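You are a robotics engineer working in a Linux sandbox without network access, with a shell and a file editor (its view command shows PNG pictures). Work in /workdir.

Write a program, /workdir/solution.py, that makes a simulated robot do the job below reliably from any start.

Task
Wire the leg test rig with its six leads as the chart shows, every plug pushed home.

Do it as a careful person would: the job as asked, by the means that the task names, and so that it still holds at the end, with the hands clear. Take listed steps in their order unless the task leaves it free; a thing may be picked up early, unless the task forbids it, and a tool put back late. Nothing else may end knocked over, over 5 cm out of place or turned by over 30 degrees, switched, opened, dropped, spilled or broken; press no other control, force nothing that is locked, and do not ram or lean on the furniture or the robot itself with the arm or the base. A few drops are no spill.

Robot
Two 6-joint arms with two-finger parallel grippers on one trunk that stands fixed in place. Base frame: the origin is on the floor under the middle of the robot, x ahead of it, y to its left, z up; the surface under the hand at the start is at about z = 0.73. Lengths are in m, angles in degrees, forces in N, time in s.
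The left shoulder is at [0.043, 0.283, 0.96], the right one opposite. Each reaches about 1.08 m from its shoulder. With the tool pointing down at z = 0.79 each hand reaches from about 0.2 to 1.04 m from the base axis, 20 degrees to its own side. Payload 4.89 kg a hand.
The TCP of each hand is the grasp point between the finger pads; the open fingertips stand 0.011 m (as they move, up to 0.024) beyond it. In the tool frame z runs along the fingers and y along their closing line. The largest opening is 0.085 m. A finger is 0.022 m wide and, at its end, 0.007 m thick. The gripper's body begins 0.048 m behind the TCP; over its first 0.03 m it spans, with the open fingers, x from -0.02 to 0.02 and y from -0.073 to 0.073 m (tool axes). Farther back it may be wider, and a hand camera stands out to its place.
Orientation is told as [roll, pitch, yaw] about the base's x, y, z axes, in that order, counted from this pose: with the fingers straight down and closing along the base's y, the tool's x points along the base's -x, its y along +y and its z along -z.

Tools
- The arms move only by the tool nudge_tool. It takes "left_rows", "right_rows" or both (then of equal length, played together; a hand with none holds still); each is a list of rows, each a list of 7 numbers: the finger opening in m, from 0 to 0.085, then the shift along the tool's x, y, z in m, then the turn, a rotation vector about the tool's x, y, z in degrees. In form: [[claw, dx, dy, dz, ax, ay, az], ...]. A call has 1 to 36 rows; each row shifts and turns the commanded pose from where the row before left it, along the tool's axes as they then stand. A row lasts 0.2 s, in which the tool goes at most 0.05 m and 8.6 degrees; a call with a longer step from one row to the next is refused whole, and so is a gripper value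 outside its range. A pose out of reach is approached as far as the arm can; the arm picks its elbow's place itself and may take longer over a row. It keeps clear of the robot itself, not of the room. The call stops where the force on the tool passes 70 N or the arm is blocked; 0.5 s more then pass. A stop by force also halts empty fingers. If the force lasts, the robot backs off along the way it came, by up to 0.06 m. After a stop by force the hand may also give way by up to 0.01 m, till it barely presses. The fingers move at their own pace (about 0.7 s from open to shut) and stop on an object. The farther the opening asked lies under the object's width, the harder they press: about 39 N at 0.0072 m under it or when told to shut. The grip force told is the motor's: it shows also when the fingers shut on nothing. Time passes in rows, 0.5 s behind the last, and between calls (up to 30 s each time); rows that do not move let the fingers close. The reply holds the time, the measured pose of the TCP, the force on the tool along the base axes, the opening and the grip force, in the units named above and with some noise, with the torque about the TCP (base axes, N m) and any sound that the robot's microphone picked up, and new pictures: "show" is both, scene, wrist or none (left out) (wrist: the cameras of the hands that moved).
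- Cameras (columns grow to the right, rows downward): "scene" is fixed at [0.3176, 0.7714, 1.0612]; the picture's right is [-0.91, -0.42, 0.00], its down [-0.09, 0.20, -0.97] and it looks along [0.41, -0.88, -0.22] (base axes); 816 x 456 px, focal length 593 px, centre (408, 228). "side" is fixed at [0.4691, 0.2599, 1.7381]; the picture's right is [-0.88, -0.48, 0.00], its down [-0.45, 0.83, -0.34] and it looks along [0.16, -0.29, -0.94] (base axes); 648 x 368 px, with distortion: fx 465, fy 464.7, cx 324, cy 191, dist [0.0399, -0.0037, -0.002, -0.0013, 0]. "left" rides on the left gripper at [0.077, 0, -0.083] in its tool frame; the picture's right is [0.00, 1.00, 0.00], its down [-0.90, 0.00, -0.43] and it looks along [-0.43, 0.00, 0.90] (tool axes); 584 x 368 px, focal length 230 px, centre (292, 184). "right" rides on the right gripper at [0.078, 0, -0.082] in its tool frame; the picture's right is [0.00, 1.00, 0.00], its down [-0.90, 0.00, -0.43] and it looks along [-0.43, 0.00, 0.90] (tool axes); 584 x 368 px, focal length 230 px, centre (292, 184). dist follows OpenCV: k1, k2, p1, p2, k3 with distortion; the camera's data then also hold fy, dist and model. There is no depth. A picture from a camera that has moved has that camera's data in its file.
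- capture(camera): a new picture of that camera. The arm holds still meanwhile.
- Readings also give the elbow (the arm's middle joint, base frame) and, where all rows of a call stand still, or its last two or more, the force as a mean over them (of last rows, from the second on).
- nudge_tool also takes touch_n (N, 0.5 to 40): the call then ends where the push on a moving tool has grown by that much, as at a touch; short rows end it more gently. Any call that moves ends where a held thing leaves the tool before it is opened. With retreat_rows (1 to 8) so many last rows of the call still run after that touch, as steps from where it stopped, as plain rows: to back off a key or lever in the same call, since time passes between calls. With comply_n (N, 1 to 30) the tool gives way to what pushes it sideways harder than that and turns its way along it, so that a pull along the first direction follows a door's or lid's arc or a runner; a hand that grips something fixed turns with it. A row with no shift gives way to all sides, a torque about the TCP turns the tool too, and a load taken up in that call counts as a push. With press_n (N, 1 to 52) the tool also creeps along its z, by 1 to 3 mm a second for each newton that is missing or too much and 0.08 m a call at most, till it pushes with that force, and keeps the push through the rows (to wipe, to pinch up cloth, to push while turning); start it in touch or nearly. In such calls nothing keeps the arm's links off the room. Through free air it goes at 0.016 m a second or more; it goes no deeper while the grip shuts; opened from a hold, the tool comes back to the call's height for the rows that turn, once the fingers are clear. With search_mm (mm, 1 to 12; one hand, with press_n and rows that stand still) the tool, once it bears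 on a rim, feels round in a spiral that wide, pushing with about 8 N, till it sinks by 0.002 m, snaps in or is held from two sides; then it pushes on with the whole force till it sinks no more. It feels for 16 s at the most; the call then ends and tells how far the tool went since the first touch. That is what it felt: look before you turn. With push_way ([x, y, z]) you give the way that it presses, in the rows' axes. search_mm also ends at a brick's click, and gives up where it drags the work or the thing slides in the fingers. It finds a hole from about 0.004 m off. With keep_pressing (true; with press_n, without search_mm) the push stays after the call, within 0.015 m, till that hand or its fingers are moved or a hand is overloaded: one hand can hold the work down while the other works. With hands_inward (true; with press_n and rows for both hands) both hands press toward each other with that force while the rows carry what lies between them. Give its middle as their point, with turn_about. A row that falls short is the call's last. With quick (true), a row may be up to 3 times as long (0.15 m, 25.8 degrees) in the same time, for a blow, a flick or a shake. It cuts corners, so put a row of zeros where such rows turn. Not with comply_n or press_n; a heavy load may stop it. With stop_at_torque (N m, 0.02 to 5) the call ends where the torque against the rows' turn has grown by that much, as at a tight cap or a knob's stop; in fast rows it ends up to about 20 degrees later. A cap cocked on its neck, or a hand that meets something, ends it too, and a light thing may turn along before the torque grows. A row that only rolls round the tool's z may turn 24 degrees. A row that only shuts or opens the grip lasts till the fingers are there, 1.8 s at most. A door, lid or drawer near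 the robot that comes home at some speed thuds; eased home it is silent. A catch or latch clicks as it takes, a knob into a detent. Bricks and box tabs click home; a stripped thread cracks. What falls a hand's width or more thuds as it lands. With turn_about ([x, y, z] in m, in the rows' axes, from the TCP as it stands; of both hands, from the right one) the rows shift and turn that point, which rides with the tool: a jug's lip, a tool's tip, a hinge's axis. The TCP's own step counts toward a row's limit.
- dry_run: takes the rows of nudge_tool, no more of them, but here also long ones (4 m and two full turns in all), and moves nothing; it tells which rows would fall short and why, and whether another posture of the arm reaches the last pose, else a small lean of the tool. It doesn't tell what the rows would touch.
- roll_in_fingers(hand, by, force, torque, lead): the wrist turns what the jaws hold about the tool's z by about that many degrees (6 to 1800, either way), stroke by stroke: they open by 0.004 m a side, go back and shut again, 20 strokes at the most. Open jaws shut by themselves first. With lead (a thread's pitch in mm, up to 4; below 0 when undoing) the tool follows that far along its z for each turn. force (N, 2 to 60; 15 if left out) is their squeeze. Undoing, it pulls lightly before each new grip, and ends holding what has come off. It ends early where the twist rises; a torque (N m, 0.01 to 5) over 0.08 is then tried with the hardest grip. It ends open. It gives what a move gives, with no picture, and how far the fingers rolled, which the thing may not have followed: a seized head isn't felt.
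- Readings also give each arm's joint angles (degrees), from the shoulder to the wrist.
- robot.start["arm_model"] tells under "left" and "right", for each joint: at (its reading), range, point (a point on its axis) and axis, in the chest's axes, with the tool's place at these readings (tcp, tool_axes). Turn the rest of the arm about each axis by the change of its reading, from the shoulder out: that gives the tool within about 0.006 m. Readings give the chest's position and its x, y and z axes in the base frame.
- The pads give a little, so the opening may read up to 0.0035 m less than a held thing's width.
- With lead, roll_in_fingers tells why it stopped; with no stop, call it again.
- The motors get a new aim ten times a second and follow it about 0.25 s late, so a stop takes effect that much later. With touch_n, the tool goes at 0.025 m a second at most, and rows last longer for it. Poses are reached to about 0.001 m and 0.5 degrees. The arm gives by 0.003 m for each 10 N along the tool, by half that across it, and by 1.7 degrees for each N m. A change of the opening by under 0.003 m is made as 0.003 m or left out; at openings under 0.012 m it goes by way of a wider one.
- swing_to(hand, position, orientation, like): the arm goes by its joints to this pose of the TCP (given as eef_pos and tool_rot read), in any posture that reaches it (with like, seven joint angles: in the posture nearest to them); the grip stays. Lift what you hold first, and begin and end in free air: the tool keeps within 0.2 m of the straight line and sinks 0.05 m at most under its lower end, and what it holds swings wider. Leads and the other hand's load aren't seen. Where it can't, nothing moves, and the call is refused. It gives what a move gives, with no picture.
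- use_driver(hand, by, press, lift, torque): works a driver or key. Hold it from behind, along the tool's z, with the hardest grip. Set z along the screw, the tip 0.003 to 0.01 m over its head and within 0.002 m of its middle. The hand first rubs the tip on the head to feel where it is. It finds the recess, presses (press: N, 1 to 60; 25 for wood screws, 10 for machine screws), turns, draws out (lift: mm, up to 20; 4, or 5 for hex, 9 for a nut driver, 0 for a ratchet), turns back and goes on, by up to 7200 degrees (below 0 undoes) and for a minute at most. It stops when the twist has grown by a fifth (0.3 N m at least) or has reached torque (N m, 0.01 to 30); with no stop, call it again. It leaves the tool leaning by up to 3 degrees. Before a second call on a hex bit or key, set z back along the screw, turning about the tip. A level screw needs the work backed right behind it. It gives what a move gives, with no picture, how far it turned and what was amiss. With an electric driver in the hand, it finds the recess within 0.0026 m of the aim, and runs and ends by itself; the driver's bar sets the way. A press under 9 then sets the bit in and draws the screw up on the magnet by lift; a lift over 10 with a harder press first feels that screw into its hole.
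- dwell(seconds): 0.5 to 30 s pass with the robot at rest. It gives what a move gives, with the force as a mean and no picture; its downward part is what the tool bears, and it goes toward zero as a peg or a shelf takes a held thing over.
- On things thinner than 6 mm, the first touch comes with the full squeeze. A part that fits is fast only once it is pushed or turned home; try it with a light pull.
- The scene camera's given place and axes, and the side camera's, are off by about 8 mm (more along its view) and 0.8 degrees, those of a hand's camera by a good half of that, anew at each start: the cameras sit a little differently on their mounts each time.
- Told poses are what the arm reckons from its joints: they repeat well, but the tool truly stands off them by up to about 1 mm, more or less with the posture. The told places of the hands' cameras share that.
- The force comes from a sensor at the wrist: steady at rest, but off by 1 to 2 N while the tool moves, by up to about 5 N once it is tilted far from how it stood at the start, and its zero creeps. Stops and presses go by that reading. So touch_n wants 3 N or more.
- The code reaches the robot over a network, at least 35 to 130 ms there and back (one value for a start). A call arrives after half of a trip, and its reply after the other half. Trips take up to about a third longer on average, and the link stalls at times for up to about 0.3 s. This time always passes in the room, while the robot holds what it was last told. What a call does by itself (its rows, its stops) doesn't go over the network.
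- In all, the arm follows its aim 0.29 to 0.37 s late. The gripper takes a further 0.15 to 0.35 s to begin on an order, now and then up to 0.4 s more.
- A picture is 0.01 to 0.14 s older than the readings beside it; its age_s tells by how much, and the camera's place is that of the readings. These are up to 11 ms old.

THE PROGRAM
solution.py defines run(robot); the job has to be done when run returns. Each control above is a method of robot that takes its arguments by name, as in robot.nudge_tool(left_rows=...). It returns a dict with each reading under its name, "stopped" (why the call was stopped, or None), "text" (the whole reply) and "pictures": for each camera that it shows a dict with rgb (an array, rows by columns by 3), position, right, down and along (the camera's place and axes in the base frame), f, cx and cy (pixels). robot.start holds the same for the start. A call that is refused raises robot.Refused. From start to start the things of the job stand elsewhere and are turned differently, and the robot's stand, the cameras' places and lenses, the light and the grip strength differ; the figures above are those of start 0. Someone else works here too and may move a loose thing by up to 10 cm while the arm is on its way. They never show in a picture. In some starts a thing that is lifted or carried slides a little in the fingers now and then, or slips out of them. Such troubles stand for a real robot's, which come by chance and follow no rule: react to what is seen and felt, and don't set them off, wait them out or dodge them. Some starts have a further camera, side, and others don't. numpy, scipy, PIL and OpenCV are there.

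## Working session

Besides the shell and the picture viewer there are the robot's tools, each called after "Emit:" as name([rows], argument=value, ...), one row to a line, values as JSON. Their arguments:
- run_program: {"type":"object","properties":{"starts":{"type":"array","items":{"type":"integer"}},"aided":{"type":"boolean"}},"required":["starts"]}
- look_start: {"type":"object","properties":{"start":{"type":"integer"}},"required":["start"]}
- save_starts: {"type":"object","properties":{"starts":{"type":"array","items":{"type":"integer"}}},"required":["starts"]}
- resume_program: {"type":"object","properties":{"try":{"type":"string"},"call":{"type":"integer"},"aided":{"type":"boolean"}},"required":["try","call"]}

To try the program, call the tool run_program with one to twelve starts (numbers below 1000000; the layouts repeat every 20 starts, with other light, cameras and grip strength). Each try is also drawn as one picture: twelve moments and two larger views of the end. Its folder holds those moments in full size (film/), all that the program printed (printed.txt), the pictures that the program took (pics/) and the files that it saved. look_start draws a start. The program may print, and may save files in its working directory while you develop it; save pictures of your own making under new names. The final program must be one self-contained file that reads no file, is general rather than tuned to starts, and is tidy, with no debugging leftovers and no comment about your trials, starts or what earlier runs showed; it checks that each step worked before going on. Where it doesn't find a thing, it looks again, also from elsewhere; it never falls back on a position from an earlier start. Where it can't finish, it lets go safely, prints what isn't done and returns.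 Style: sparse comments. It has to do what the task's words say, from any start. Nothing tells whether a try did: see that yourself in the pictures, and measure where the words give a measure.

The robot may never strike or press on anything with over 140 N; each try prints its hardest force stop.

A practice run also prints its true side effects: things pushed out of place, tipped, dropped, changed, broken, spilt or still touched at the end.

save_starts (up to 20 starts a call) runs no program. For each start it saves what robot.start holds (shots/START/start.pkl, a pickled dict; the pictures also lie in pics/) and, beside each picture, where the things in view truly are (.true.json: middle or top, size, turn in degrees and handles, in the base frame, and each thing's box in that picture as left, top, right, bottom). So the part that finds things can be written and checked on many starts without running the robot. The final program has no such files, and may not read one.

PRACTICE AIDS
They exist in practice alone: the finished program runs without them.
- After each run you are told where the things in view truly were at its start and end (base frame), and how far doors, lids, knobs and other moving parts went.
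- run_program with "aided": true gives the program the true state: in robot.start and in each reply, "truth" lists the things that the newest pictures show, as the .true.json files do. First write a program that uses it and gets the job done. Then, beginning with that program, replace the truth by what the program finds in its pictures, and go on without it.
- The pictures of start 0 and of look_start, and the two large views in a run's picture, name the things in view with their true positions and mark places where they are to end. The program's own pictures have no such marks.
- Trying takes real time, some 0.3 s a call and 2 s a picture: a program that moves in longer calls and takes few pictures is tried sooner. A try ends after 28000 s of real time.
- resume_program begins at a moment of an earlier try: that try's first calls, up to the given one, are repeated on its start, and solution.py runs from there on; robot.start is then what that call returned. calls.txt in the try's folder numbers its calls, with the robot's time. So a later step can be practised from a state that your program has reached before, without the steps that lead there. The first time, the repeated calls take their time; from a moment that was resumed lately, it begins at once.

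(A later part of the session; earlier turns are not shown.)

```bash
cd /workdir && ls && wc -l src/*.py && cat build.py && cat src/10_base.py src/20_view.py src/30_arm.py
```

```text
ba0.py
base.py
build.py
dev.py
ds.py
mont.py
pics
runs
sc.py
shots
sol.py
solution.py
src
start0
t1.py
t2.py
t3.py
t4.py
t5.py
t6.py
t7.py
v
  105 src/10_base.py
   65 src/20_view.py
   89 src/30_arm.py
  161 src/40_rig.py
   90 src/50_plug.py
  254 src/55_scene.py
  199 src/60_plan.py
  153 src/70_hand.py
   38 src/80_run.py
   13 src/collect.py
   58 src/logger.py
 1225 total
import sys,glob
parts=[open(f).read().strip('\n') for f in sorted(glob.glob('src/[0-9]*.py'))]
extra=[open(f'src/{a}.py').read().strip('\n') for a in sys.argv[1:]]
open('solution.py','w').write('\n\n\n'.join(parts+extra)+'\n')
open('sol.py','w').write('\n\n\n'.join(parts)+'\n')
"""Wires the leg test rig.

All planning is done in the rig's frame: the origin lies on the table under the
battery's socket, x points into the rig, y to its left and z up.
"""
import itertools
from functools import cache, cached_property

import cv2
import numpy as np
from scipy import ndimage
from scipy.optimize import least_squares
from scipy.spatial import cKDTree
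from scipy.spatial.transform import Rotation

TABLE_Z = 0.73
RED, BLUE, GREEN, YELLOW = range(4)
COLOURS = ('red', 'blue', 'green', 'yellow')

SOCKET_NAMES = ('BATTERY OUT', 'FOOT OUT', 'TILT OUT', 'POWER', 'FOOT', 'TILT', 'BUS',
                'HIP IN', 'HIP OUT', 'KNEE IN', 'KNEE OUT', 'ANKLE IN')
SOCKETS = np.array([(0, -s / 1000, 0.042) for s in
                    (0, 70, 135, 205, 255, 305, 355, 425, 475, 540, 590, 665)])
SOCKET_COLOUR = (RED, BLUE, GREEN) * 2 + (YELLOW,) * 6
CHART = ((0, 3), (1, 4), (2, 5), (6, 7), (8, 9), (10, 11))
BOXES = ((-0.03, 0.03), (-0.095, -0.045), (-0.16, -0.11), (-0.385, -0.175),
         (-0.5, -0.4), (-0.615, -0.515), (-0.7, -0.63))
BOARD_TOP, BOX_TOP = 0.012, 0.072
RIG_LEFT, RIG_RIGHT = 0.031, -0.701

FINGERS_DOWN = np.diag([-1.0, 1.0, -1.0])


def frame(xyz=(0, 0, 0), yaw=0.0, pitch=0.0, roll=0.0):
    T = np.eye(4)
    T[:3, :3] = Rotation.from_euler('xyz', [roll, pitch, yaw], degrees=True).as_matrix()
    T[:3, 3] = xyz
    return T


def tool(xyz=(0, 0, 0), yaw=0.0, pitch=0.0, roll=0.0):
    T = frame(xyz, yaw, pitch, roll)
    T[:3, :3] = T[:3, :3] @ FINGERS_DOWN
    return T


def twist(v):
    T = np.eye(4)
    T[:3, :3] = Rotation.from_rotvec(v[3:6]).as_matrix()
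    T[:3, 3] = v[:3]
    return T


def shifted(T, by):
    T = T.copy()
    T[:3, 3] += by
    return T


def apply(T, points):
    return np.asarray(points) @ T[:3, :3].T + T[:3, 3]


inverse = np.linalg.inv
norm = np.linalg.norm


def lattice(*axes):
    return np.stack(np.meshgrid(*axes, indexing='ij'), -1).reshape(-1, len(axes))


def sample(image, uv, smooth=cv2.INTER_LINEAR):
    """Reads an image at a 2-d array of (column, row) places; zero outside."""
    return cv2.remap(image, np.ascontiguousarray(uv, np.float32), None, smooth)


def box_corners(box):
    return lattice((0, 0.062), box, (BOARD_TOP, BOX_TOP))


def finger_reach(gap):
    return np.sqrt(0.0575 ** 2 - (gap / 2 - 0.0055) ** 2) - 0.033


def gripper_parts(gap):
    """Corners of the gripper's convex parts in the tool frame."""
    y, z = gap / 2, finger_reach(gap)
    knuckle, heel = (y + 0.0077, z - 0.0445), (y + 0.0257, z - 0.051)
    crank = (0.0552 + 0.08 * gap, -0.0635 - 0.28 * gap)

    def link(a, b, radius=0.007):
        return [(p[0] + radius * np.cos(t), p[1] + radius * np.sin(t))
                for p in (a, b) for t in np.arange(8) * np.pi / 4]

    outlines = [(0.011, [(y, z), (y + 0.0075, z), (y + 0.0135, z - 0.02),
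                         (y + 0.0135, z - 0.0375), (y, z - 0.0375)]),
                (0.0135, link(knuckle, heel)),
                (0.0135, link(heel, crank)),
                (0.0135, link(crank, (0.0306, -0.0835))),
                (0.0195, link(knuckle, (0.0132, -0.0775)))]
    parts = [np.array([(x, side * v, w) for x in (-half, half) for v, w in outline])
             for half, outline in outlines for side in (1, -1)]
    parts.append(np.concatenate([lattice((-0.02, 0.02), (-0.03, 0.03), (-0.062,)),
                                 lattice((-0.03, 0.03), (-0.042, 0.042), (-0.08,))]))
    return parts
def colour_strengths(rgb, free):
    """How strongly each pixel shows each lead colour: from 0 (grey) to 1, and as plain chroma."""
    image = cv2.GaussianBlur(rgb.astype(np.float32), (0, 0), 0.5)
    plain = image[free][::7]
    plain = plain[(plain.max(1) < 245) & (plain.min(1) > 12)]
    if len(plain) > 100:
        image /= np.median(plain / plain.mean(1, keepdims=True), axis=0)
    r, g, b = np.moveaxis(image, -1, 0)
    chroma = np.stack([(r - np.maximum(g, b)) / 0.72, (b - (r + g) / 2) / 0.58,
                       (g - (r + b) / 2) / 0.62, ((r + g) / 2 - b) / 0.75])
    strengths = chroma / (image.max(2) + 6)
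    hue = cv2.cvtColor(image, cv2.COLOR_RGB2HSV)[..., 0]
    for c, (middle, width) in enumerate(((0, 22), (220, 35), (130, 45), (48, 24))):
        strengths[c] *= abs((hue - middle + 180) % 360 - 180) < width
    return np.clip(strengths, 0, 1), np.maximum(chroma, 0)


class View:
    """A picture of a hand's camera."""

    def __init__(self, arm, picture):
        self.arm, self.rgb = arm, picture['rgb']
        self.told = np.eye(4)
        self.told[:3] = np.stack([picture[k] for k in ('right', 'down', 'along', 'position')], 1)
        self.f, self.centre = picture['f'], np.array([picture['cx'], picture['cy']])
        self.size = np.array(self.rgb.shape[1::-1])
        self.hand, self.gap = arm.pose, arm.gap
        self.refresh()
        self.free = self.cover([apply(self.hand, p) for p in gripper_parts(self.gap)], 3) == 0
        self.colours, self.chroma = colour_strengths(self.rgb, self.free)

    def refresh(self):
        self.camera = inverse(self.arm.rig) @ self.told @ twist(self.arm.mount)
        self.to_camera = inverse(self.camera)

    def project(self, points, to_camera=None):
        p = apply(self.to_camera if to_camera is None else to_camera, points)
        return self.centre + self.f * p[..., :2] / np.maximum(p[..., 2:], 0.005)

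    def cover(self, parts, margin=0):
        mask = np.zeros(self.rgb.shape[:2], np.uint8)
        for part in parts:
            if apply(self.to_camera, part)[:, 2].max() > 0.005:
                hull = cv2.convexHull(np.round(self.project(part) * 4).astype(np.int32))
                cv2.fillConvexPoly(mask, hull, 1, shift=2)
        return cv2.dilate(mask, np.ones((2 * margin + 1,) * 2, np.uint8))

    @cached_property
    def leads(self):
        """For each colour, where a lead shows and where one could show."""
        free = self.free
        if self.gap < 0.02:
            free = free | (self.cover([apply(self.hand, lattice((-0.03, 0.03), (-0.012, 0.012), (0, 0.03)))]) > 0)
        shown, known = self.colours.copy(), np.stack([free] * 4).astype(np.float32)
        board = self.cover([lattice((-0.005, 0.07), (y, y + 0.1), (0, BOARD_TOP))
                            for y in np.arange(RIG_RIGHT - 0.035, RIG_LEFT, 0.1)], 1) > 0
        shown[YELLOW, board] = np.clip((shown[YELLOW, board] - 0.55) / 0.4, 0, 1)
        others = [np.delete(shown, c, 0).max(0) for c in range(4)]
        rig = self.cover([box_corners(box) for box in BOXES], 2)
        for c in range(4):
            hidden = cv2.dilate(np.uint8(others[c] > 0.4) & ~rig, np.ones((3, 3), np.uint8))
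            known[c] *= (hidden == 0) | (shown[c] > 0.5)
            if c != YELLOW:
                known[c] *= 1 - self.cover([box_corners(BOXES[c])], 2)
        return shown, known
class Arm:
    def __init__(self, robot, side):
        self.robot, self.side = robot, side
        self.rig = frame((0, 0, TABLE_Z))
        self.mount = np.zeros(6)
        self.sightings = []
        self.read(robot.start)
        self.aim, self.claw = self.measured, min(self.gap, 0.085)

    def read(self, reply):
        roll, pitch, yaw = reply[self.side + '_tool_rot']
        self.measured = tool(reply[self.side + '_eef_pos'], yaw, pitch, roll)
        self.gap = reply[self.side + '_finger_gap']
        self.base_force = np.array(reply[self.side + '_wrist_force'])

    @property
    def pose(self):
        return inverse(self.rig) @ self.measured

    @property
    def aimed(self):
        return inverse(self.rig) @ self.aim

    @property
    def force(self):
        return self.rig[:3, :3].T @ self.base_force

    def rows(self, way, step):
        """Rows that take the commanded pose through the poses of a way."""
        rows, now = [], self.aim
        for goal in way:
            goal = self.rig @ goal
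            shift = goal[:3, 3] - now[:3, 3]
            turn = Rotation.from_matrix(now[:3, :3].T @ goal[:3, :3]).as_rotvec()
            count = int(max(norm(shift) / step, np.degrees(norm(turn)) / 7.5)) + 1
            for i in range(count):
                axes = now[:3, :3] @ Rotation.from_rotvec(turn * i / count).as_matrix()
                rows.append([self.claw, *(axes.T @ shift / count), *np.degrees(turn / count)])
            now = goal
        return rows

    def follow(self, rows, reply):
        self.read(reply)
        for row in rows:
            self.aim = self.aim @ twist(np.r_[row[1:4], np.radians(row[4:])])
        if reply['stopped']:
            self.aim = self.measured

    def settle(self, goal):
        """Takes out what the tool still misses of a pose in free air."""
        for _ in range(3):
            self.aim = self.measured
            self.move(goal, rest=1)
            miss = inverse(goal) @ self.pose
            if norm(miss[:3, 3]) < 0.0003 and Rotation.from_matrix(miss[:3, :3]).magnitude() < 0.006:
                break

    def move(self, *way, **options):
        return move({self: way}, **options)

    def look(self, *way, **options):
        return look({self: way}, **options)[0]


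def move(ways, step=0.04, rest=0, show='none', **options):
    """Moves one or both arms; ends at the first stop and gives the last reply."""
    plans = {arm: arm.rows(way, step) for arm, way in ways.items()}
    count = max(1, max(map(len, plans.values())) + rest)
    for arm, rows in plans.items():
        rows += [[arm.claw] + [0] * 6] * (count - len(rows))
    for first in range(0, count, 36):
        part = {arm: np.array(rows[first:first + 36], float).tolist() for arm, rows in plans.items()}
        reply = next(iter(ways)).robot.nudge_tool(
            **{arm.side + '_rows': rows for arm, rows in part.items()},
            show=show if first + 36 >= count else 'none', **options)
        for arm, rows in part.items():
            arm.follow(rows, reply)
        if reply['stopped']:
            break
    return reply


def look(ways, **options):
    pictures = move(ways, rest=2, show='wrist', **options).get('pictures', {})
    for arm in ways:
        if norm(arm.aim[:3, 3] - arm.measured[:3, 3]) > 0.004 or arm.pose[2, 3] > 0.1:
            arm.aim = arm.measured
    return [View(arm, pictures.get(arm.side) or
                 arm.robot.capture(camera=arm.side)['pictures'][arm.side]) for arm in ways]
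```

```bash
cd /workdir && cat src/40_rig.py src/50_plug.py
```

```text
def find_rig(view):
    """Rough place of the rig in the view's frame, from its three coloured boxes."""
    probes = []
    for c in (RED, BLUE, GREEN):
        y, half = np.mean(BOXES[c]), np.ptp(BOXES[c]) / 2
        across = y + np.array([-1, 0, 1]) * (half - 0.005)
        inside = np.concatenate([lattice([0], across, [0.018, 0.036]),
                                 lattice([0.03, 0.05], across, [BOX_TOP])])
        outside = np.concatenate([lattice([-0.008], across, [0.004]),
                                  lattice([0.072], across, [BOX_TOP]),
                                  lattice([0.015, 0.045], [y - half - 0.007, y + half + 0.007], [BOX_TOP])])
        probes.append((cv2.GaussianBlur(np.float32(view.colours[c] > 0.4), (0, 0), 1), inside, outside))

    def best(xs, ys, yaws):
        found = []
        places = lattice(xs, ys, [0])
        for yaw in yaws:
            turn = frame(yaw=yaw)
            scores = [np.subtract(*(sample(image, view.project(places[:, None] + apply(turn, p))).mean(1)
                                    for p in (inside, outside))) for image, inside, outside in probes]
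            i = np.sum(scores, 0).argmax()
            found.append((np.sum(scores, 0)[i], np.min(scores, 0)[i], *places[i, :2], yaw))
        return max(found)

    *_, x, y, yaw = best(np.arange(0.5, 1.05, 0.007), np.arange(-0.1, 0.65, 0.007), range(-30, 31, 4))
    near = np.arange(-0.012, 0.0121, 0.0015)
    _, worst, x, y, yaw = best(x + near, y + near, yaw + np.arange(-6, 6.1, 1))
    return frame((x, y, 0), yaw) if worst > 0.45 else None


FACE_PIXEL = 0.0003


def socket_pattern(k):
    half = (0.0095, 0.0075) if k >= 6 else (0.0062, 0.0062)
    u, v = np.meshgrid(*(np.arange(-n, n + 1) * FACE_PIXEL for n in np.int32(np.divide(half, FACE_PIXEL))))
    if k >= 6:
        edge = np.maximum(abs(u) - 0.0063, abs(v) - 0.0045)
    else:
        edge = np.hypot(u, v) - (0.0032 if SOCKET_COLOUR[k] == RED else 0.0022)
    hole, rim = np.float32(edge < 0), np.float32((edge >= 0) & (edge < 0.001))
    return rim - 0.15 * hole if k >= 7 else -hole if k >= 3 else 0.3 * rim - hole


def socket_match(view, k, window, hidden=None):
    """Correlation with a socket's look over shifts (right, down) on the rig's face."""
    pixel = norm(view.camera[:3, 3] - SOCKETS[k]) / view.f
    pattern = cv2.GaussianBlur(socket_pattern(k), (0, 0), 0.6 * pixel / FACE_PIXEL)
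    v, u = (np.arange(-n, n + 1) * FACE_PIXEL
            for n in np.array(pattern.shape) // 2 + round(window / FACE_PIXEL))
    u, v = np.meshgrid(u, v)
    uv = view.project(SOCKETS[k] - np.stack([0 * u, u, v], -1))
    if uv.min() < 0 or (uv > view.size - 1).any():
        return None
    patch = sample(view.rgb.max(2).astype(np.float32), uv, cv2.INTER_CUBIC)
    if hidden is not None:
        hidden = sample(np.float32(hidden), uv) > 0.3
        if hidden.mean() > 0.6:
            return None
        patch[hidden] = np.median(patch[~hidden])
    return cv2.matchTemplate(patch, pattern, cv2.TM_CCOEFF_NORMED)


def peak(score):
    """The best shift on the face and its score; no score where it lies at the window's edge."""
    j, i = np.unravel_index(score.argmax(), score.shape)
    if not (0 < j < score.shape[0] - 1 and 0 < i < score.shape[1] - 1):
        return np.zeros(3), 0
    fine = [(a - c) / (2 * (a - 2 * b + c) - 1e-9) for a, b, c in (score[j, i - 1:i + 2], score[j - 1:j + 2, i])]
    u, v = (np.array([i, j]) + fine - len(score) // 2) * FACE_PIXEL
    return np.array([0, -u, -v]), score[j, i]


def sight_sockets(view, window):
    """Pixel places of the sockets that a view shows, found first as a group."""
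    in_sight = sample(np.float32(view.free), view.project(SOCKETS[None]))[0] > 0.9
    in_sight &= norm(SOCKETS - view.camera[:3, 3], axis=1) < 0.37
    matches = {k: m for k in np.flatnonzero(in_sight) if (m := socket_match(view, k, window)) is not None}
    if len(matches) < 2:
        return []
    slack = np.ones((17, 17), np.uint8)
    together = cv2.GaussianBlur(sum(cv2.dilate(np.maximum(m, 0) ** 2, slack) for m in matches.values()), (0, 0), 4)
    j, i = np.unravel_index(together.argmax(), together.shape)
    near = np.zeros_like(together)
    near[max(j - 12, 0):j + 13, max(i - 12, 0):i + 13] = 1
    found = [(k, *peak(m * near)) for k, m in matches.items()]
    found = [(view, k, view.project(SOCKETS[k] + shift)) for k, shift, score in found if score > 0.68]
    return found if len(found) >= 2 else []


def adjust(arm):
    """Fits the rig's place and the camera's seat on the hand to all sightings of sockets."""
    views = {}
    for view, k, uv in arm.sightings:
        views.setdefault(view, []).append((k, *uv))
    views = {view: np.array(rows) for view, rows in views.items()}
    start = arm.rig
    spread = np.array([0.02, 0.02, 0.0005, 3, 0.005, 0.005, 0.005, 0.008, 0.008, 0.008])

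    def misses(x):
        rig, mount = start @ frame(x[:3], x[3]), twist(x[4:])
        return np.concatenate([view.project(SOCKETS[rows[:, 0].astype(int)], inverse(view.told @ mount) @ rig)
                               - rows[:, 1:] for view, rows in views.items()])

    def cost(x):
        prior = x + np.eye(10)[2] * (start[2, 3] - TABLE_Z)
        miss = misses(x) / 0.4
        return np.r_[(miss / (1 + miss ** 2 / 4) ** 0.3).ravel(), prior / spread]

    x = least_squares(cost, np.r_[np.zeros(4), arm.mount], x_scale=spread).x
    arm.rig, arm.mount = start @ frame(x[:3], x[3]), x[4:]
    for view in views:
        view.refresh()
    return norm(misses(x), axis=1)


# Places of the tool, from the middle of a hand's half of the rig: x, y, z, yaw, pitch.
CALIBRATION_POSES = ((-0.10, 0.0, 0.15, 0, -32), (-0.06, 0.06, 0.115, 0, -30),
                     (-0.06, 0.03, 0.115, -35, -30), (-0.06, -0.03, 0.115, 35, -30),
                     (-0.025, -0.05, 0.125, 0, -5), (-0.04, -0.05, 0.085, 0, -45),
                     (-0.04, 0.05, 0.085, 0, -45))
MIDDLE = {'left': -0.15, 'right': -0.51}


def locate_rig(arms):
    left, right = arms
    for x, y, pitch in ((0.52, 0.22, -32), (0.48, 0.3, -38), (0.55, 0.12, -25), (0.45, 0.2, -25)):
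        view = look({left: [tool((x, y, 0.26), pitch=pitch)], right: [tool((x, -0.26, 0.26), pitch=pitch)]})[0]
        found = find_rig(view)
        if found is not None:
            left.rig = right.rig = left.rig @ found
            return True
    return False


def calibrate(arms):
    left, right = arms
    for attempt in range(3):
        views = {arm: [] for arm in arms}
        for x, y, z, yaw, pitch in CALIBRATION_POSES:
            place = np.array([x - 0.01 * attempt, y + 0.015 * attempt, z])
            for view in look({arm: [tool(place + (0, MIDDLE[arm.side], 0), yaw, pitch)] for arm in arms}):
                arm = view.arm
                if arm is right and not right.sightings:
                    right.rig = left.rig
                view.refresh()
                views[arm].append(view)
                seen = sight_sockets(view, 0.012 if len(arm.sightings) > 8 else 0.022)
                if seen:
                    arm.sightings += seen
                    adjust(arm)
        good = True
        for arm in arms:
            for view in views[arm]:
                view.refresh()
            arm.sightings = [s for view in views[arm] for s in sight_sockets(view, 0.004)]
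            close = adjust(arm) < 1.2 if arm.sightings else []
            good &= len({s[0] for s, ok in zip(arm.sightings, close) if ok}) >= 5 and sum(close) >= 16
        if good:
            return True
    return False
# A plug's frame lies in the middle of its body, with x toward the pin.
BODY, THICK, TAIL = 0.028, 0.013, 0.0235
WIDE = (0.013, 0.013, 0.013, 0.016)
PIN = (0.0095, 0.014, 0.014, 0.013)


@cache
def plug_parts(colour):
    half, bevel = np.array([BODY, WIDE[colour], THICK]) / 2, 0.0013
    corners = lattice((-1, 1), (-1, 1), (-1, 1))
    body = np.concatenate([corners * (half - bevel * (1 - axis)) for axis in np.eye(3)])
    relief = np.array([(x, radius * np.cos(t), radius * np.sin(t)) for t in np.arange(8) * np.pi / 4
                       for x, radius in ((-BODY / 2, 0.0043), (-TAIL, 0.0027))])
    return body, relief


def outline(colour, pose, view):
    """Points of a plug along its outline in a view, and the outline's normals there."""
    parts = plug_parts(colour)
    stub = lattice((-TAIL + 0.001, -TAIL - 0.006), (-0.0025, 0.0025), (-0.0025, 0.0025))
    hulls = []
    for part in (*parts, stub):
        uv = view.project(apply(pose, part))
        order = cv2.convexHull(uv.astype(np.float32), returnPoints=False)[:, 0]
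        along = np.roll(uv[order], -1, 0) - uv[order]
        length = norm(along, axis=1)
        hulls.append((part[order], uv[order], along[:, ::-1] * (1, -1) / (length[:, None] + 1e-9), length))
    points, normals = [], []
    for k, (corners, _, normal, length) in enumerate(hulls[:2]):
        edge = np.repeat(np.arange(len(corners)), np.int32(length / 1.7))
        share = (np.arange(len(edge)) - np.searchsorted(edge, edge) + 0.5) / np.int32(length / 1.7)[edge]
        p = corners[edge] + share[:, None] * (np.roll(corners, -1, 0) - corners)[edge]
        uv, keep = view.project(apply(pose, p)), np.ones(len(p), bool)
        for _, others, outward, _ in hulls[:k] + hulls[k + 1:]:
            keep &= ((uv[:, None] - others) * outward).sum(2).max(1, initial=-9) > 1.5
        points.append(p[keep])
        normals.append(normal[edge][keep])
    return np.concatenate(points), np.concatenate(normals)


def edge_offsets(view, colour, uv, normals, reach):
    """How far outside each place the colour ends (nan: it does not), and which places can be judged."""
    steps = np.arange(-reach - 2, reach + 2.1, 0.5)
    shown, known = (sample(image[colour], uv[:, None] + steps[:, None] * normals[:, None])
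                    for image in view.leads)
    high = ndimage.maximum_filter1d(shown, 6, axis=1, origin=2)
    low = ndimage.minimum_filter1d(shown, 6, axis=1, origin=-3)
    level = (high + low) / 2
    falls = (shown[:, :-1] >= level[:, :-1]) & (shown[:, 1:] < level[:, 1:])
    falls &= (high - low)[:, :-1] > np.maximum(0.3, 0.55 * high[:, :-1])
    falls &= ndimage.minimum_filter1d(known, 6, axis=1)[:, :-1] > 0.5
    over = shown - level
    places = steps[:-1] + 0.5 * over[:, :-1] / (over[:, :-1] - over[:, 1:] + 1e-6)
    places = np.where(falls & (abs(places) <= reach), places, np.inf)
    offsets = places[np.arange(len(uv)), abs(places).argmin(1)]
    found = np.isfinite(offsets)
    fine = np.where(found, offsets, 0)[:, None] + np.arange(-2.5, 1.6, 0.5)
    chroma = sample(view.chroma[colour], uv[:, None] + fine[..., None] * normals[:, None])
    share = np.clip((chroma - chroma[:, -1:]) / np.maximum(chroma[:, :1] - chroma[:, -1:], 1), 0, 1)
    offsets = fine[:, 0] + 0.5 * share.sum(1) - 0.25
    return np.where(found, offsets, np.nan), known[:, abs(steps) <= 1.5].min(1) > 0.5


def fit_plug(colour, start, views, spread=(0.005, 0.005, 0.004, 0.15, 0.2, 0.3), reaches=(4, 4, 3, 2, 2)):
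    """Fits a plug's pose to the views; gives it with the share of its outline that is matched."""
    x, spread = np.zeros(6), np.array(spread)
    views = [v for v in views if apply(v.to_camera, start[:3, 3])[2] > 0.03
             and norm(v.camera[:3, 3] - start[:3, 3]) < 0.4]
    for reach in reaches:
        pose = start @ twist(x)
        slopes, misses, matched, judged = [np.diag(1 / spread)], [-x / spread], 0, 10
        for view in views:
            points, normals = outline(colour, pose, view)
            if not len(points):
                continue
            uv = view.project(apply(pose, points))
            offsets, valid = edge_offsets(view, colour, uv, normals, reach)
            found = np.isfinite(offsets)
            slope = np.stack([((view.project(apply(start @ twist(x + step), points)) - uv) * normals).sum(1)
                              for step in np.eye(6) * 1e-5], 1)[found] / 1e-5
            offsets = offsets[found]
            if len(offsets) > 12:
                offsets = offsets - np.clip(np.mean(offsets), -0.6, 0.6) * (reach < 4)
            weight = 0.8 / np.sqrt(1 + (offsets / (0.25 * reach)) ** 2)
            slopes.append(slope * weight[:, None])
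            misses.append(offsets * weight)
            matched += (abs(offsets) < 0.9).sum()
            judged += (valid | found).sum()
        x = x + np.linalg.lstsq(np.concatenate(slopes), np.concatenate(misses), rcond=None)[0]
    return start @ twist(x), matched / judged
```

```bash
cd /workdir && cat src/55_scene.py
```

```text
GRID_ORIGIN = np.array([-0.44, -0.9, 0.002])
GRID_STEP = np.array([0.002, 0.002, 0.003])
GRID_SHAPE = (220, 570, 21)
CABLE = (0.315, 0.312, 0.312, 0.235)


def carve(views):
    """For each colour, how surely each cell of the room before the rig holds a lead."""
    hits, misses = np.zeros((2, GRID_SHAPE[2], *GRID_SHAPE[:2], 4), np.float32)
    cells = GRID_ORIGIN[:2] + lattice(*map(range, GRID_SHAPE[:2])).reshape(*GRID_SHAPE[:2], 2) * GRID_STEP[:2]
    for view in views:
        shown, known = (np.moveaxis(image, 0, -1) for image in view.leads)
        hit = np.clip(shown / 0.3 - 0.6, 0, 1)
        images = [np.ascontiguousarray(known * part) for part in (hit, 1 - hit)]
        far = np.hypot(norm(cells - view.camera[:2, 3], axis=2), view.camera[2, 3])
        weight = np.clip((0.5 - far) / 0.12, 0, 1).astype(np.float32)[..., None]
        lens = np.array([[view.f, 0, view.centre[0]], [0, view.f, view.centre[1]], [0, 0, 1]]) @ view.to_camera[:3]
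        for k in range(GRID_SHAPE[2]):
            plane = np.array([[0, GRID_STEP[0], GRID_ORIGIN[0]], [GRID_STEP[1], 0, GRID_ORIGIN[1]],
                              [0, 0, GRID_ORIGIN[2] + k * GRID_STEP[2]], [0, 0, 1]])
            for total, image in zip((hits, misses), images):
                total[k] += weight * cv2.warpPerspective(image, lens @ plane, GRID_SHAPE[1::-1],
                                                         flags=cv2.INTER_LINEAR | cv2.WARP_INVERSE_MAP)
    room = np.exp(-2.5 * misses ** 2 / (0.6 + 0.25 * hits)) * np.clip(hits - 0.8, 0.22, 1)
    return np.ascontiguousarray(room.transpose(3, 1, 2, 0))


def read_grid(grid, points):
    cells = (np.asarray(points) - GRID_ORIGIN) / GRID_STEP
    return ndimage.map_coordinates(grid, np.moveaxis(cells, -1, 0), order=1, mode='nearest')


def heading(pose):
    return np.degrees(np.arctan2(pose[1, 0], pose[0, 0]))


def with_radius(points, radius):
    return np.c_[points, np.full(len(points), radius)]


def seat(colour, k):
    return Plug(colour, frame(SOCKETS[k] - (BODY / 2, 0, 0)), socket=k)


class Plug:
    def __init__(self, colour, pose, match=1.0, socket=None):
        self.colour, self.pose, self.match, self.socket = colour, pose, match, socket
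        self.mate, self.cable = None, np.zeros((0, 3))

    @property
    def place(self):
        return self.pose[:3, 3]

    @property
    def tail(self):
        return apply(self.pose, (-TAIL, 0, 0))

    def holds(self, points, margin=0.0):
        local = abs(apply(inverse(self.pose), points))
        return (local < np.array([BODY, WIDE[self.colour], THICK]) / 2 + margin).all(-1)

    def solid(self):
        """Points that stand for the plug as an obstacle, each with its radius."""
        body = lattice(np.linspace(-1, 1, 7), (-1, 0, 1), (-1, 1)) * (BODY, WIDE[self.colour], THICK) / 2
        ends = lattice((-TAIL, -0.018, BODY / 2 + 0.004, BODY / 2 + PIN[self.colour]), (-0.003, 0.003), [0.003])
        return with_radius(apply(self.pose, np.r_[body, ends]), 0.001 if self.socket is None else 0.003)


def find_plugs(colour, room, views, known, count):
    """The loose plugs of a colour: blobs of a plug's shape whose outline fits in the views."""
    if count <= 0:
        return []
    half = WIDE[colour] / 2
    inside = lattice(np.linspace(-0.011, 0.011, 5), (0.0025 - half, 0, half - 0.0025), [0])
    tail = lattice((-0.017, -0.021, -0.025), [0], [0])
    outside = np.concatenate([lattice((-0.008, 0, 0.008), (-half - 0.003, half + 0.003), [0]),
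                              lattice([0.0175], (-0.004, 0, 0.004), [0]),
                              lattice((-0.019, -0.024), (-0.0075, 0.0075), [0])])
    core = ndimage.uniform_filter(room, (5, 5, 3), mode='nearest')[:, :, 1:]
    places = GRID_ORIGIN + (np.argwhere(core > 0.55) + (0, 0, 1)) * GRID_STEP
    yaws = np.arange(-180, 180, 12)
    turns = [frame(yaw=yaw) for yaw in yaws]
    scores = np.array([sum(weight * read_grid(room, places[:, None] + apply(turn, points)).mean(1)
                           for weight, points in ((1, inside), (0.4, tail), (-0.9, outside))) for turn in turns])
    yaws, scores = yaws[scores.argmax(0)], scores.max(0) - 4 * abs(places[:, 2] - THICK / 2)
    for plug in known:
        scores[plug.holds(places, 0.004)] = 0
    found = []
    for _ in range(2 * count + 3):
        if scores.max(initial=0) < 0.45:
            break
        i = scores.argmax()
        plug = Plug(colour, *fit_plug(colour, frame(places[i], yaws[i]), views))
        if plug.match < 0.7:
            other = Plug(colour, *fit_plug(colour, frame(places[i], yaws[i] + 180), views))
            plug = max(plug, other, key=lambda p: p.match)
        scores[norm(places - places[i], axis=1) < 0.006] = 0
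        if plug.match > 0.4:
            found.append(plug)
        if plug.match > 0.6:
            scores[plug.holds(places, 0.005)] = 0
    plugs = []
    for plug in sorted(found, key=lambda p: -p.match):
        if not any(other.holds(plug.place, 0.004) for other in plugs + known):
            plugs.append(plug)
    return plugs[:count]


def rank_in_cell(places):
    """For each place, how many earlier ones lie in the same unit cell."""
    cells = np.floor(places).astype(np.int64) @ 1000 ** np.arange(places.shape[1])
    order = np.argsort(cells, kind='stable')
    ranks = np.empty(len(cells), int)
    ranks[order] = np.arange(len(cells)) - np.searchsorted(cells[order], cells[order])
    return ranks


def trace_cable(plug, room, others):
    """Follows a plug's cable by beam search; gives, for each other plug, the best way to it and its score."""
    step, length = 0.005, CABLE[plug.colour]
    turns = np.radians(lattice((-42, -27, -15, -7, 0, 7, 15, 27, 42), (-20, -9, 0, 9, 20)))
    bending = (turns ** 2 * (2.2, 3)).sum(1)
    back = -plug.pose[:3, 0]
    places, scores = plug.tail[None], np.zeros(1)
    angles = np.array([[np.arctan2(back[1], back[0]), np.arcsin(back[2])]])
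    history, best = [(places, None)], {other: (-np.inf, 0, 0) for other in others}
    for n in range(1, int(1.15 * length / step)):
        angles = (angles[:, None] + turns).reshape(-1, 2)
        parents = np.repeat(np.arange(len(places)), len(turns))
        ways = np.stack([np.cos(angles[:, 0]), np.sin(angles[:, 0]), np.tan(np.clip(angles[:, 1], -1.3, 1.3))], 1)
        ways *= np.cos(np.clip(angles[:, 1:], -1.3, 1.3))
        places = places[parents] + step * ways
        angles[places[:, 2] < 0.002, 1] *= 0.3
        places[:, 2] = np.maximum(places[:, 2], 0.002)
        scores = (scores[:, None] - bending * (0.25 if n == 1 else 1)).ravel()
        scores += read_grid(room, places) - 1 - 0.7 * places[:, 2]
        keep = np.argsort(-scores)[:(scores > scores.max() - 10).sum()]
        keep = keep[rank_in_cell(np.c_[places[keep] / (0.003, 0.003, 0.005), angles[keep] / (0.25, 0.4)]) == 0]
        keep = keep[rank_in_cell(places[keep, :2] / 0.008) < 25][:500]
        places, angles, scores, ways = places[keep], angles[keep], scores[keep], ways[keep]
        history.append((places, parents[keep]))
        for other in others:
            ends = (scores - norm(places - other.tail, axis=1) / 0.003 - 5 * (1 - ways @ other.pose[:3, 0])
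                    - ((n * step - length) / 0.02) ** 2)
            best[other] = max(best[other], (ends.max(), n, ends.argmax()))
    found = {}
    for other, (score, n, i) in best.items():
        way = []
        for places, parents in history[n::-1]:
            way.append(places[i])
            i = i if parents is None else parents[i]
        found[other] = score, np.array(way[::-1])
    return found


def pairings(plugs):
    if len(plugs) < 2:
        yield []
        return
    if len(plugs) % 2:
        yield from pairings(plugs[1:])
    for k in range(1, len(plugs)):
        for rest in pairings(plugs[1:k] + plugs[k + 1:]):
            yield [(plugs[0], plugs[k])] + rest


def join_plugs(plugs, room, earlier):
    """Pairs the plugs of one colour by their cables; tells whether that is beyond doubt."""
    if len(plugs) < 2:
        return False
    room = ndimage.gaussian_filter(room, (0.7, 0.7, 0.45), mode='nearest')
    room = np.minimum(2.2 * room, 0.9) + 0.1 * room
    cells = np.argwhere(room > 0.7)
    for plug in plugs:
        room[tuple(cells[plug.holds(GRID_ORIGIN + cells * GRID_STEP, 0.002)].T)] = 0.7
    traces = {plug: trace_cable(plug, room, [p for p in plugs if p is not plug]) for plug in plugs}
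    links = {}
    for a, b in itertools.combinations(plugs, 2):
        score, cable = max(traces[a][b], (traces[b][a][0], traces[b][a][1][::-1]), key=lambda link: link[0])
        unmoved = any(p.mate and norm(p.place - a.place) + norm(p.mate.place - b.place) < 0.012 for p in earlier)
        links[a, b] = score + 3 * unmoved, cable
    ranked = sorted(((sum(links[pair][0] for pair in pairs), pairs) for pairs in pairings(plugs)),
                    key=lambda choice: -choice[0])
    for a, b in ranked[0][1]:
        a.trace = b.trace = links[a, b][0]
        if links[a, b][0] > -30 or len(plugs) == 2:
            a.mate, b.mate = b, a
            a.cable, b.cable = links[a, b][1], links[a, b][1][::-1]
    return all(p.mate for p in plugs) and (len(ranked) == 1 or ranked[0][0] > ranked[1][0] + 4)


def find_seated(colour, room, views):
    """The plugs of a colour that sit in sockets, home or not."""
    plugs = []
    for k in np.flatnonzero(np.equal(SOCKET_COLOUR, colour)):
        probes = SOCKETS[k] + lattice((-0.027, -0.031, -0.035), [0], (-0.001, 0.001))
        if read_grid(room, probes).mean() > 0.55:
            fits = [fit_plug(colour, shifted(seat(colour, k).pose, (-out, 0, 0)), views,
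                             (0.005, 0.0007, 0.0007, 0.01, 0.02, 0.02)) for out in (0, 0.005)]
            pose, match = max(fits, key=lambda fit: fit[1])
            if match > 0.45:
                plugs.append(Plug(colour, pose, match, int(k)))
    return plugs


def find_covers(plugs, views):
    """The pairs of plugs whose first one's cable lies over the second one's."""
    covers = set()
    for a, b in itertools.combinations([p for i, p in enumerate(plugs) if p.mate in plugs[i:]], 2):
        apart = norm(a.cable[:, None, :2] - b.cable[:, :2], axis=2)
        for i, j in np.argwhere((apart < 0.004) & (apart == ndimage.minimum_filter(apart, 7))):
            higher = (a.cable[i, 2] - b.cable[j, 2]) / 0.004
            if a.colour != b.colour and abs(higher) < 2:
                place = (a.cable[i] + b.cable[j])[None, None] / 2
                higher = 0.2 * higher + 3 * np.mean([sample(v.colours[a.colour] - v.colours[b.colour], v.project(place))
                                                     for v in views])
            if abs(higher) > 0.3:
                top, low = (a, b) if higher > 0 else (b, a)
                covers |= set(itertools.product((top, top.mate), (low, low.mate)))
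    return covers


# Places of the tool, from the middle of a hand's half of the rig: x, y, z, pitch.
SURVEY_POSES = ((-0.03, 0.21, 0.185, 12), (-0.2, 0.12, 0.2, 0), (-0.09, 0, 0.19, 6),
                (-0.2, -0.12, 0.2, 0), (-0.03, -0.21, 0.185, 12))
FARTHER_POSES = ((-0.33, -0.2, 0.2, 0), (-0.36, 0.0, 0.2, 5), (-0.33, 0.2, 0.2, 0))


def read_scene(views, earlier):
    plugs, sure = [], True
    for colour, room in enumerate(carve(views)):
        count = SOCKET_COLOUR.count(colour)
        found = find_seated(colour, room, views)
        found += find_plugs(colour, room, views, found, count - len(found))
        sure &= join_plugs(found, room, earlier) and len(found) == count
        plugs += found
    return plugs, sure


def survey(arms, earlier):
    """Finds all plugs and cables, and which cables lie on which; in doubt, it looks again from elsewhere."""
    scenes = []
    for attempt in range(3):
        for arm in arms:
            arm.claw = 0.085
        views = []
        for x, y, z, pitch in SURVEY_POSES + FARTHER_POSES * (attempt > 0):
            place = np.array([x - 0.012 * attempt, y + (0, 0.04, -0.04)[attempt], z])
            views += look({arm: [tool(place + (0, MIDDLE[arm.side], 0), pitch=pitch)] for arm in arms})
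        plugs, sure = read_scene(views, earlier)
        scenes.append((plugs, find_covers(plugs, views)))
        if sure:
            return scenes[-1]
    return max(scenes[::-1], key=lambda scene: sum(p.mate is not None for p in scene[0]))
```

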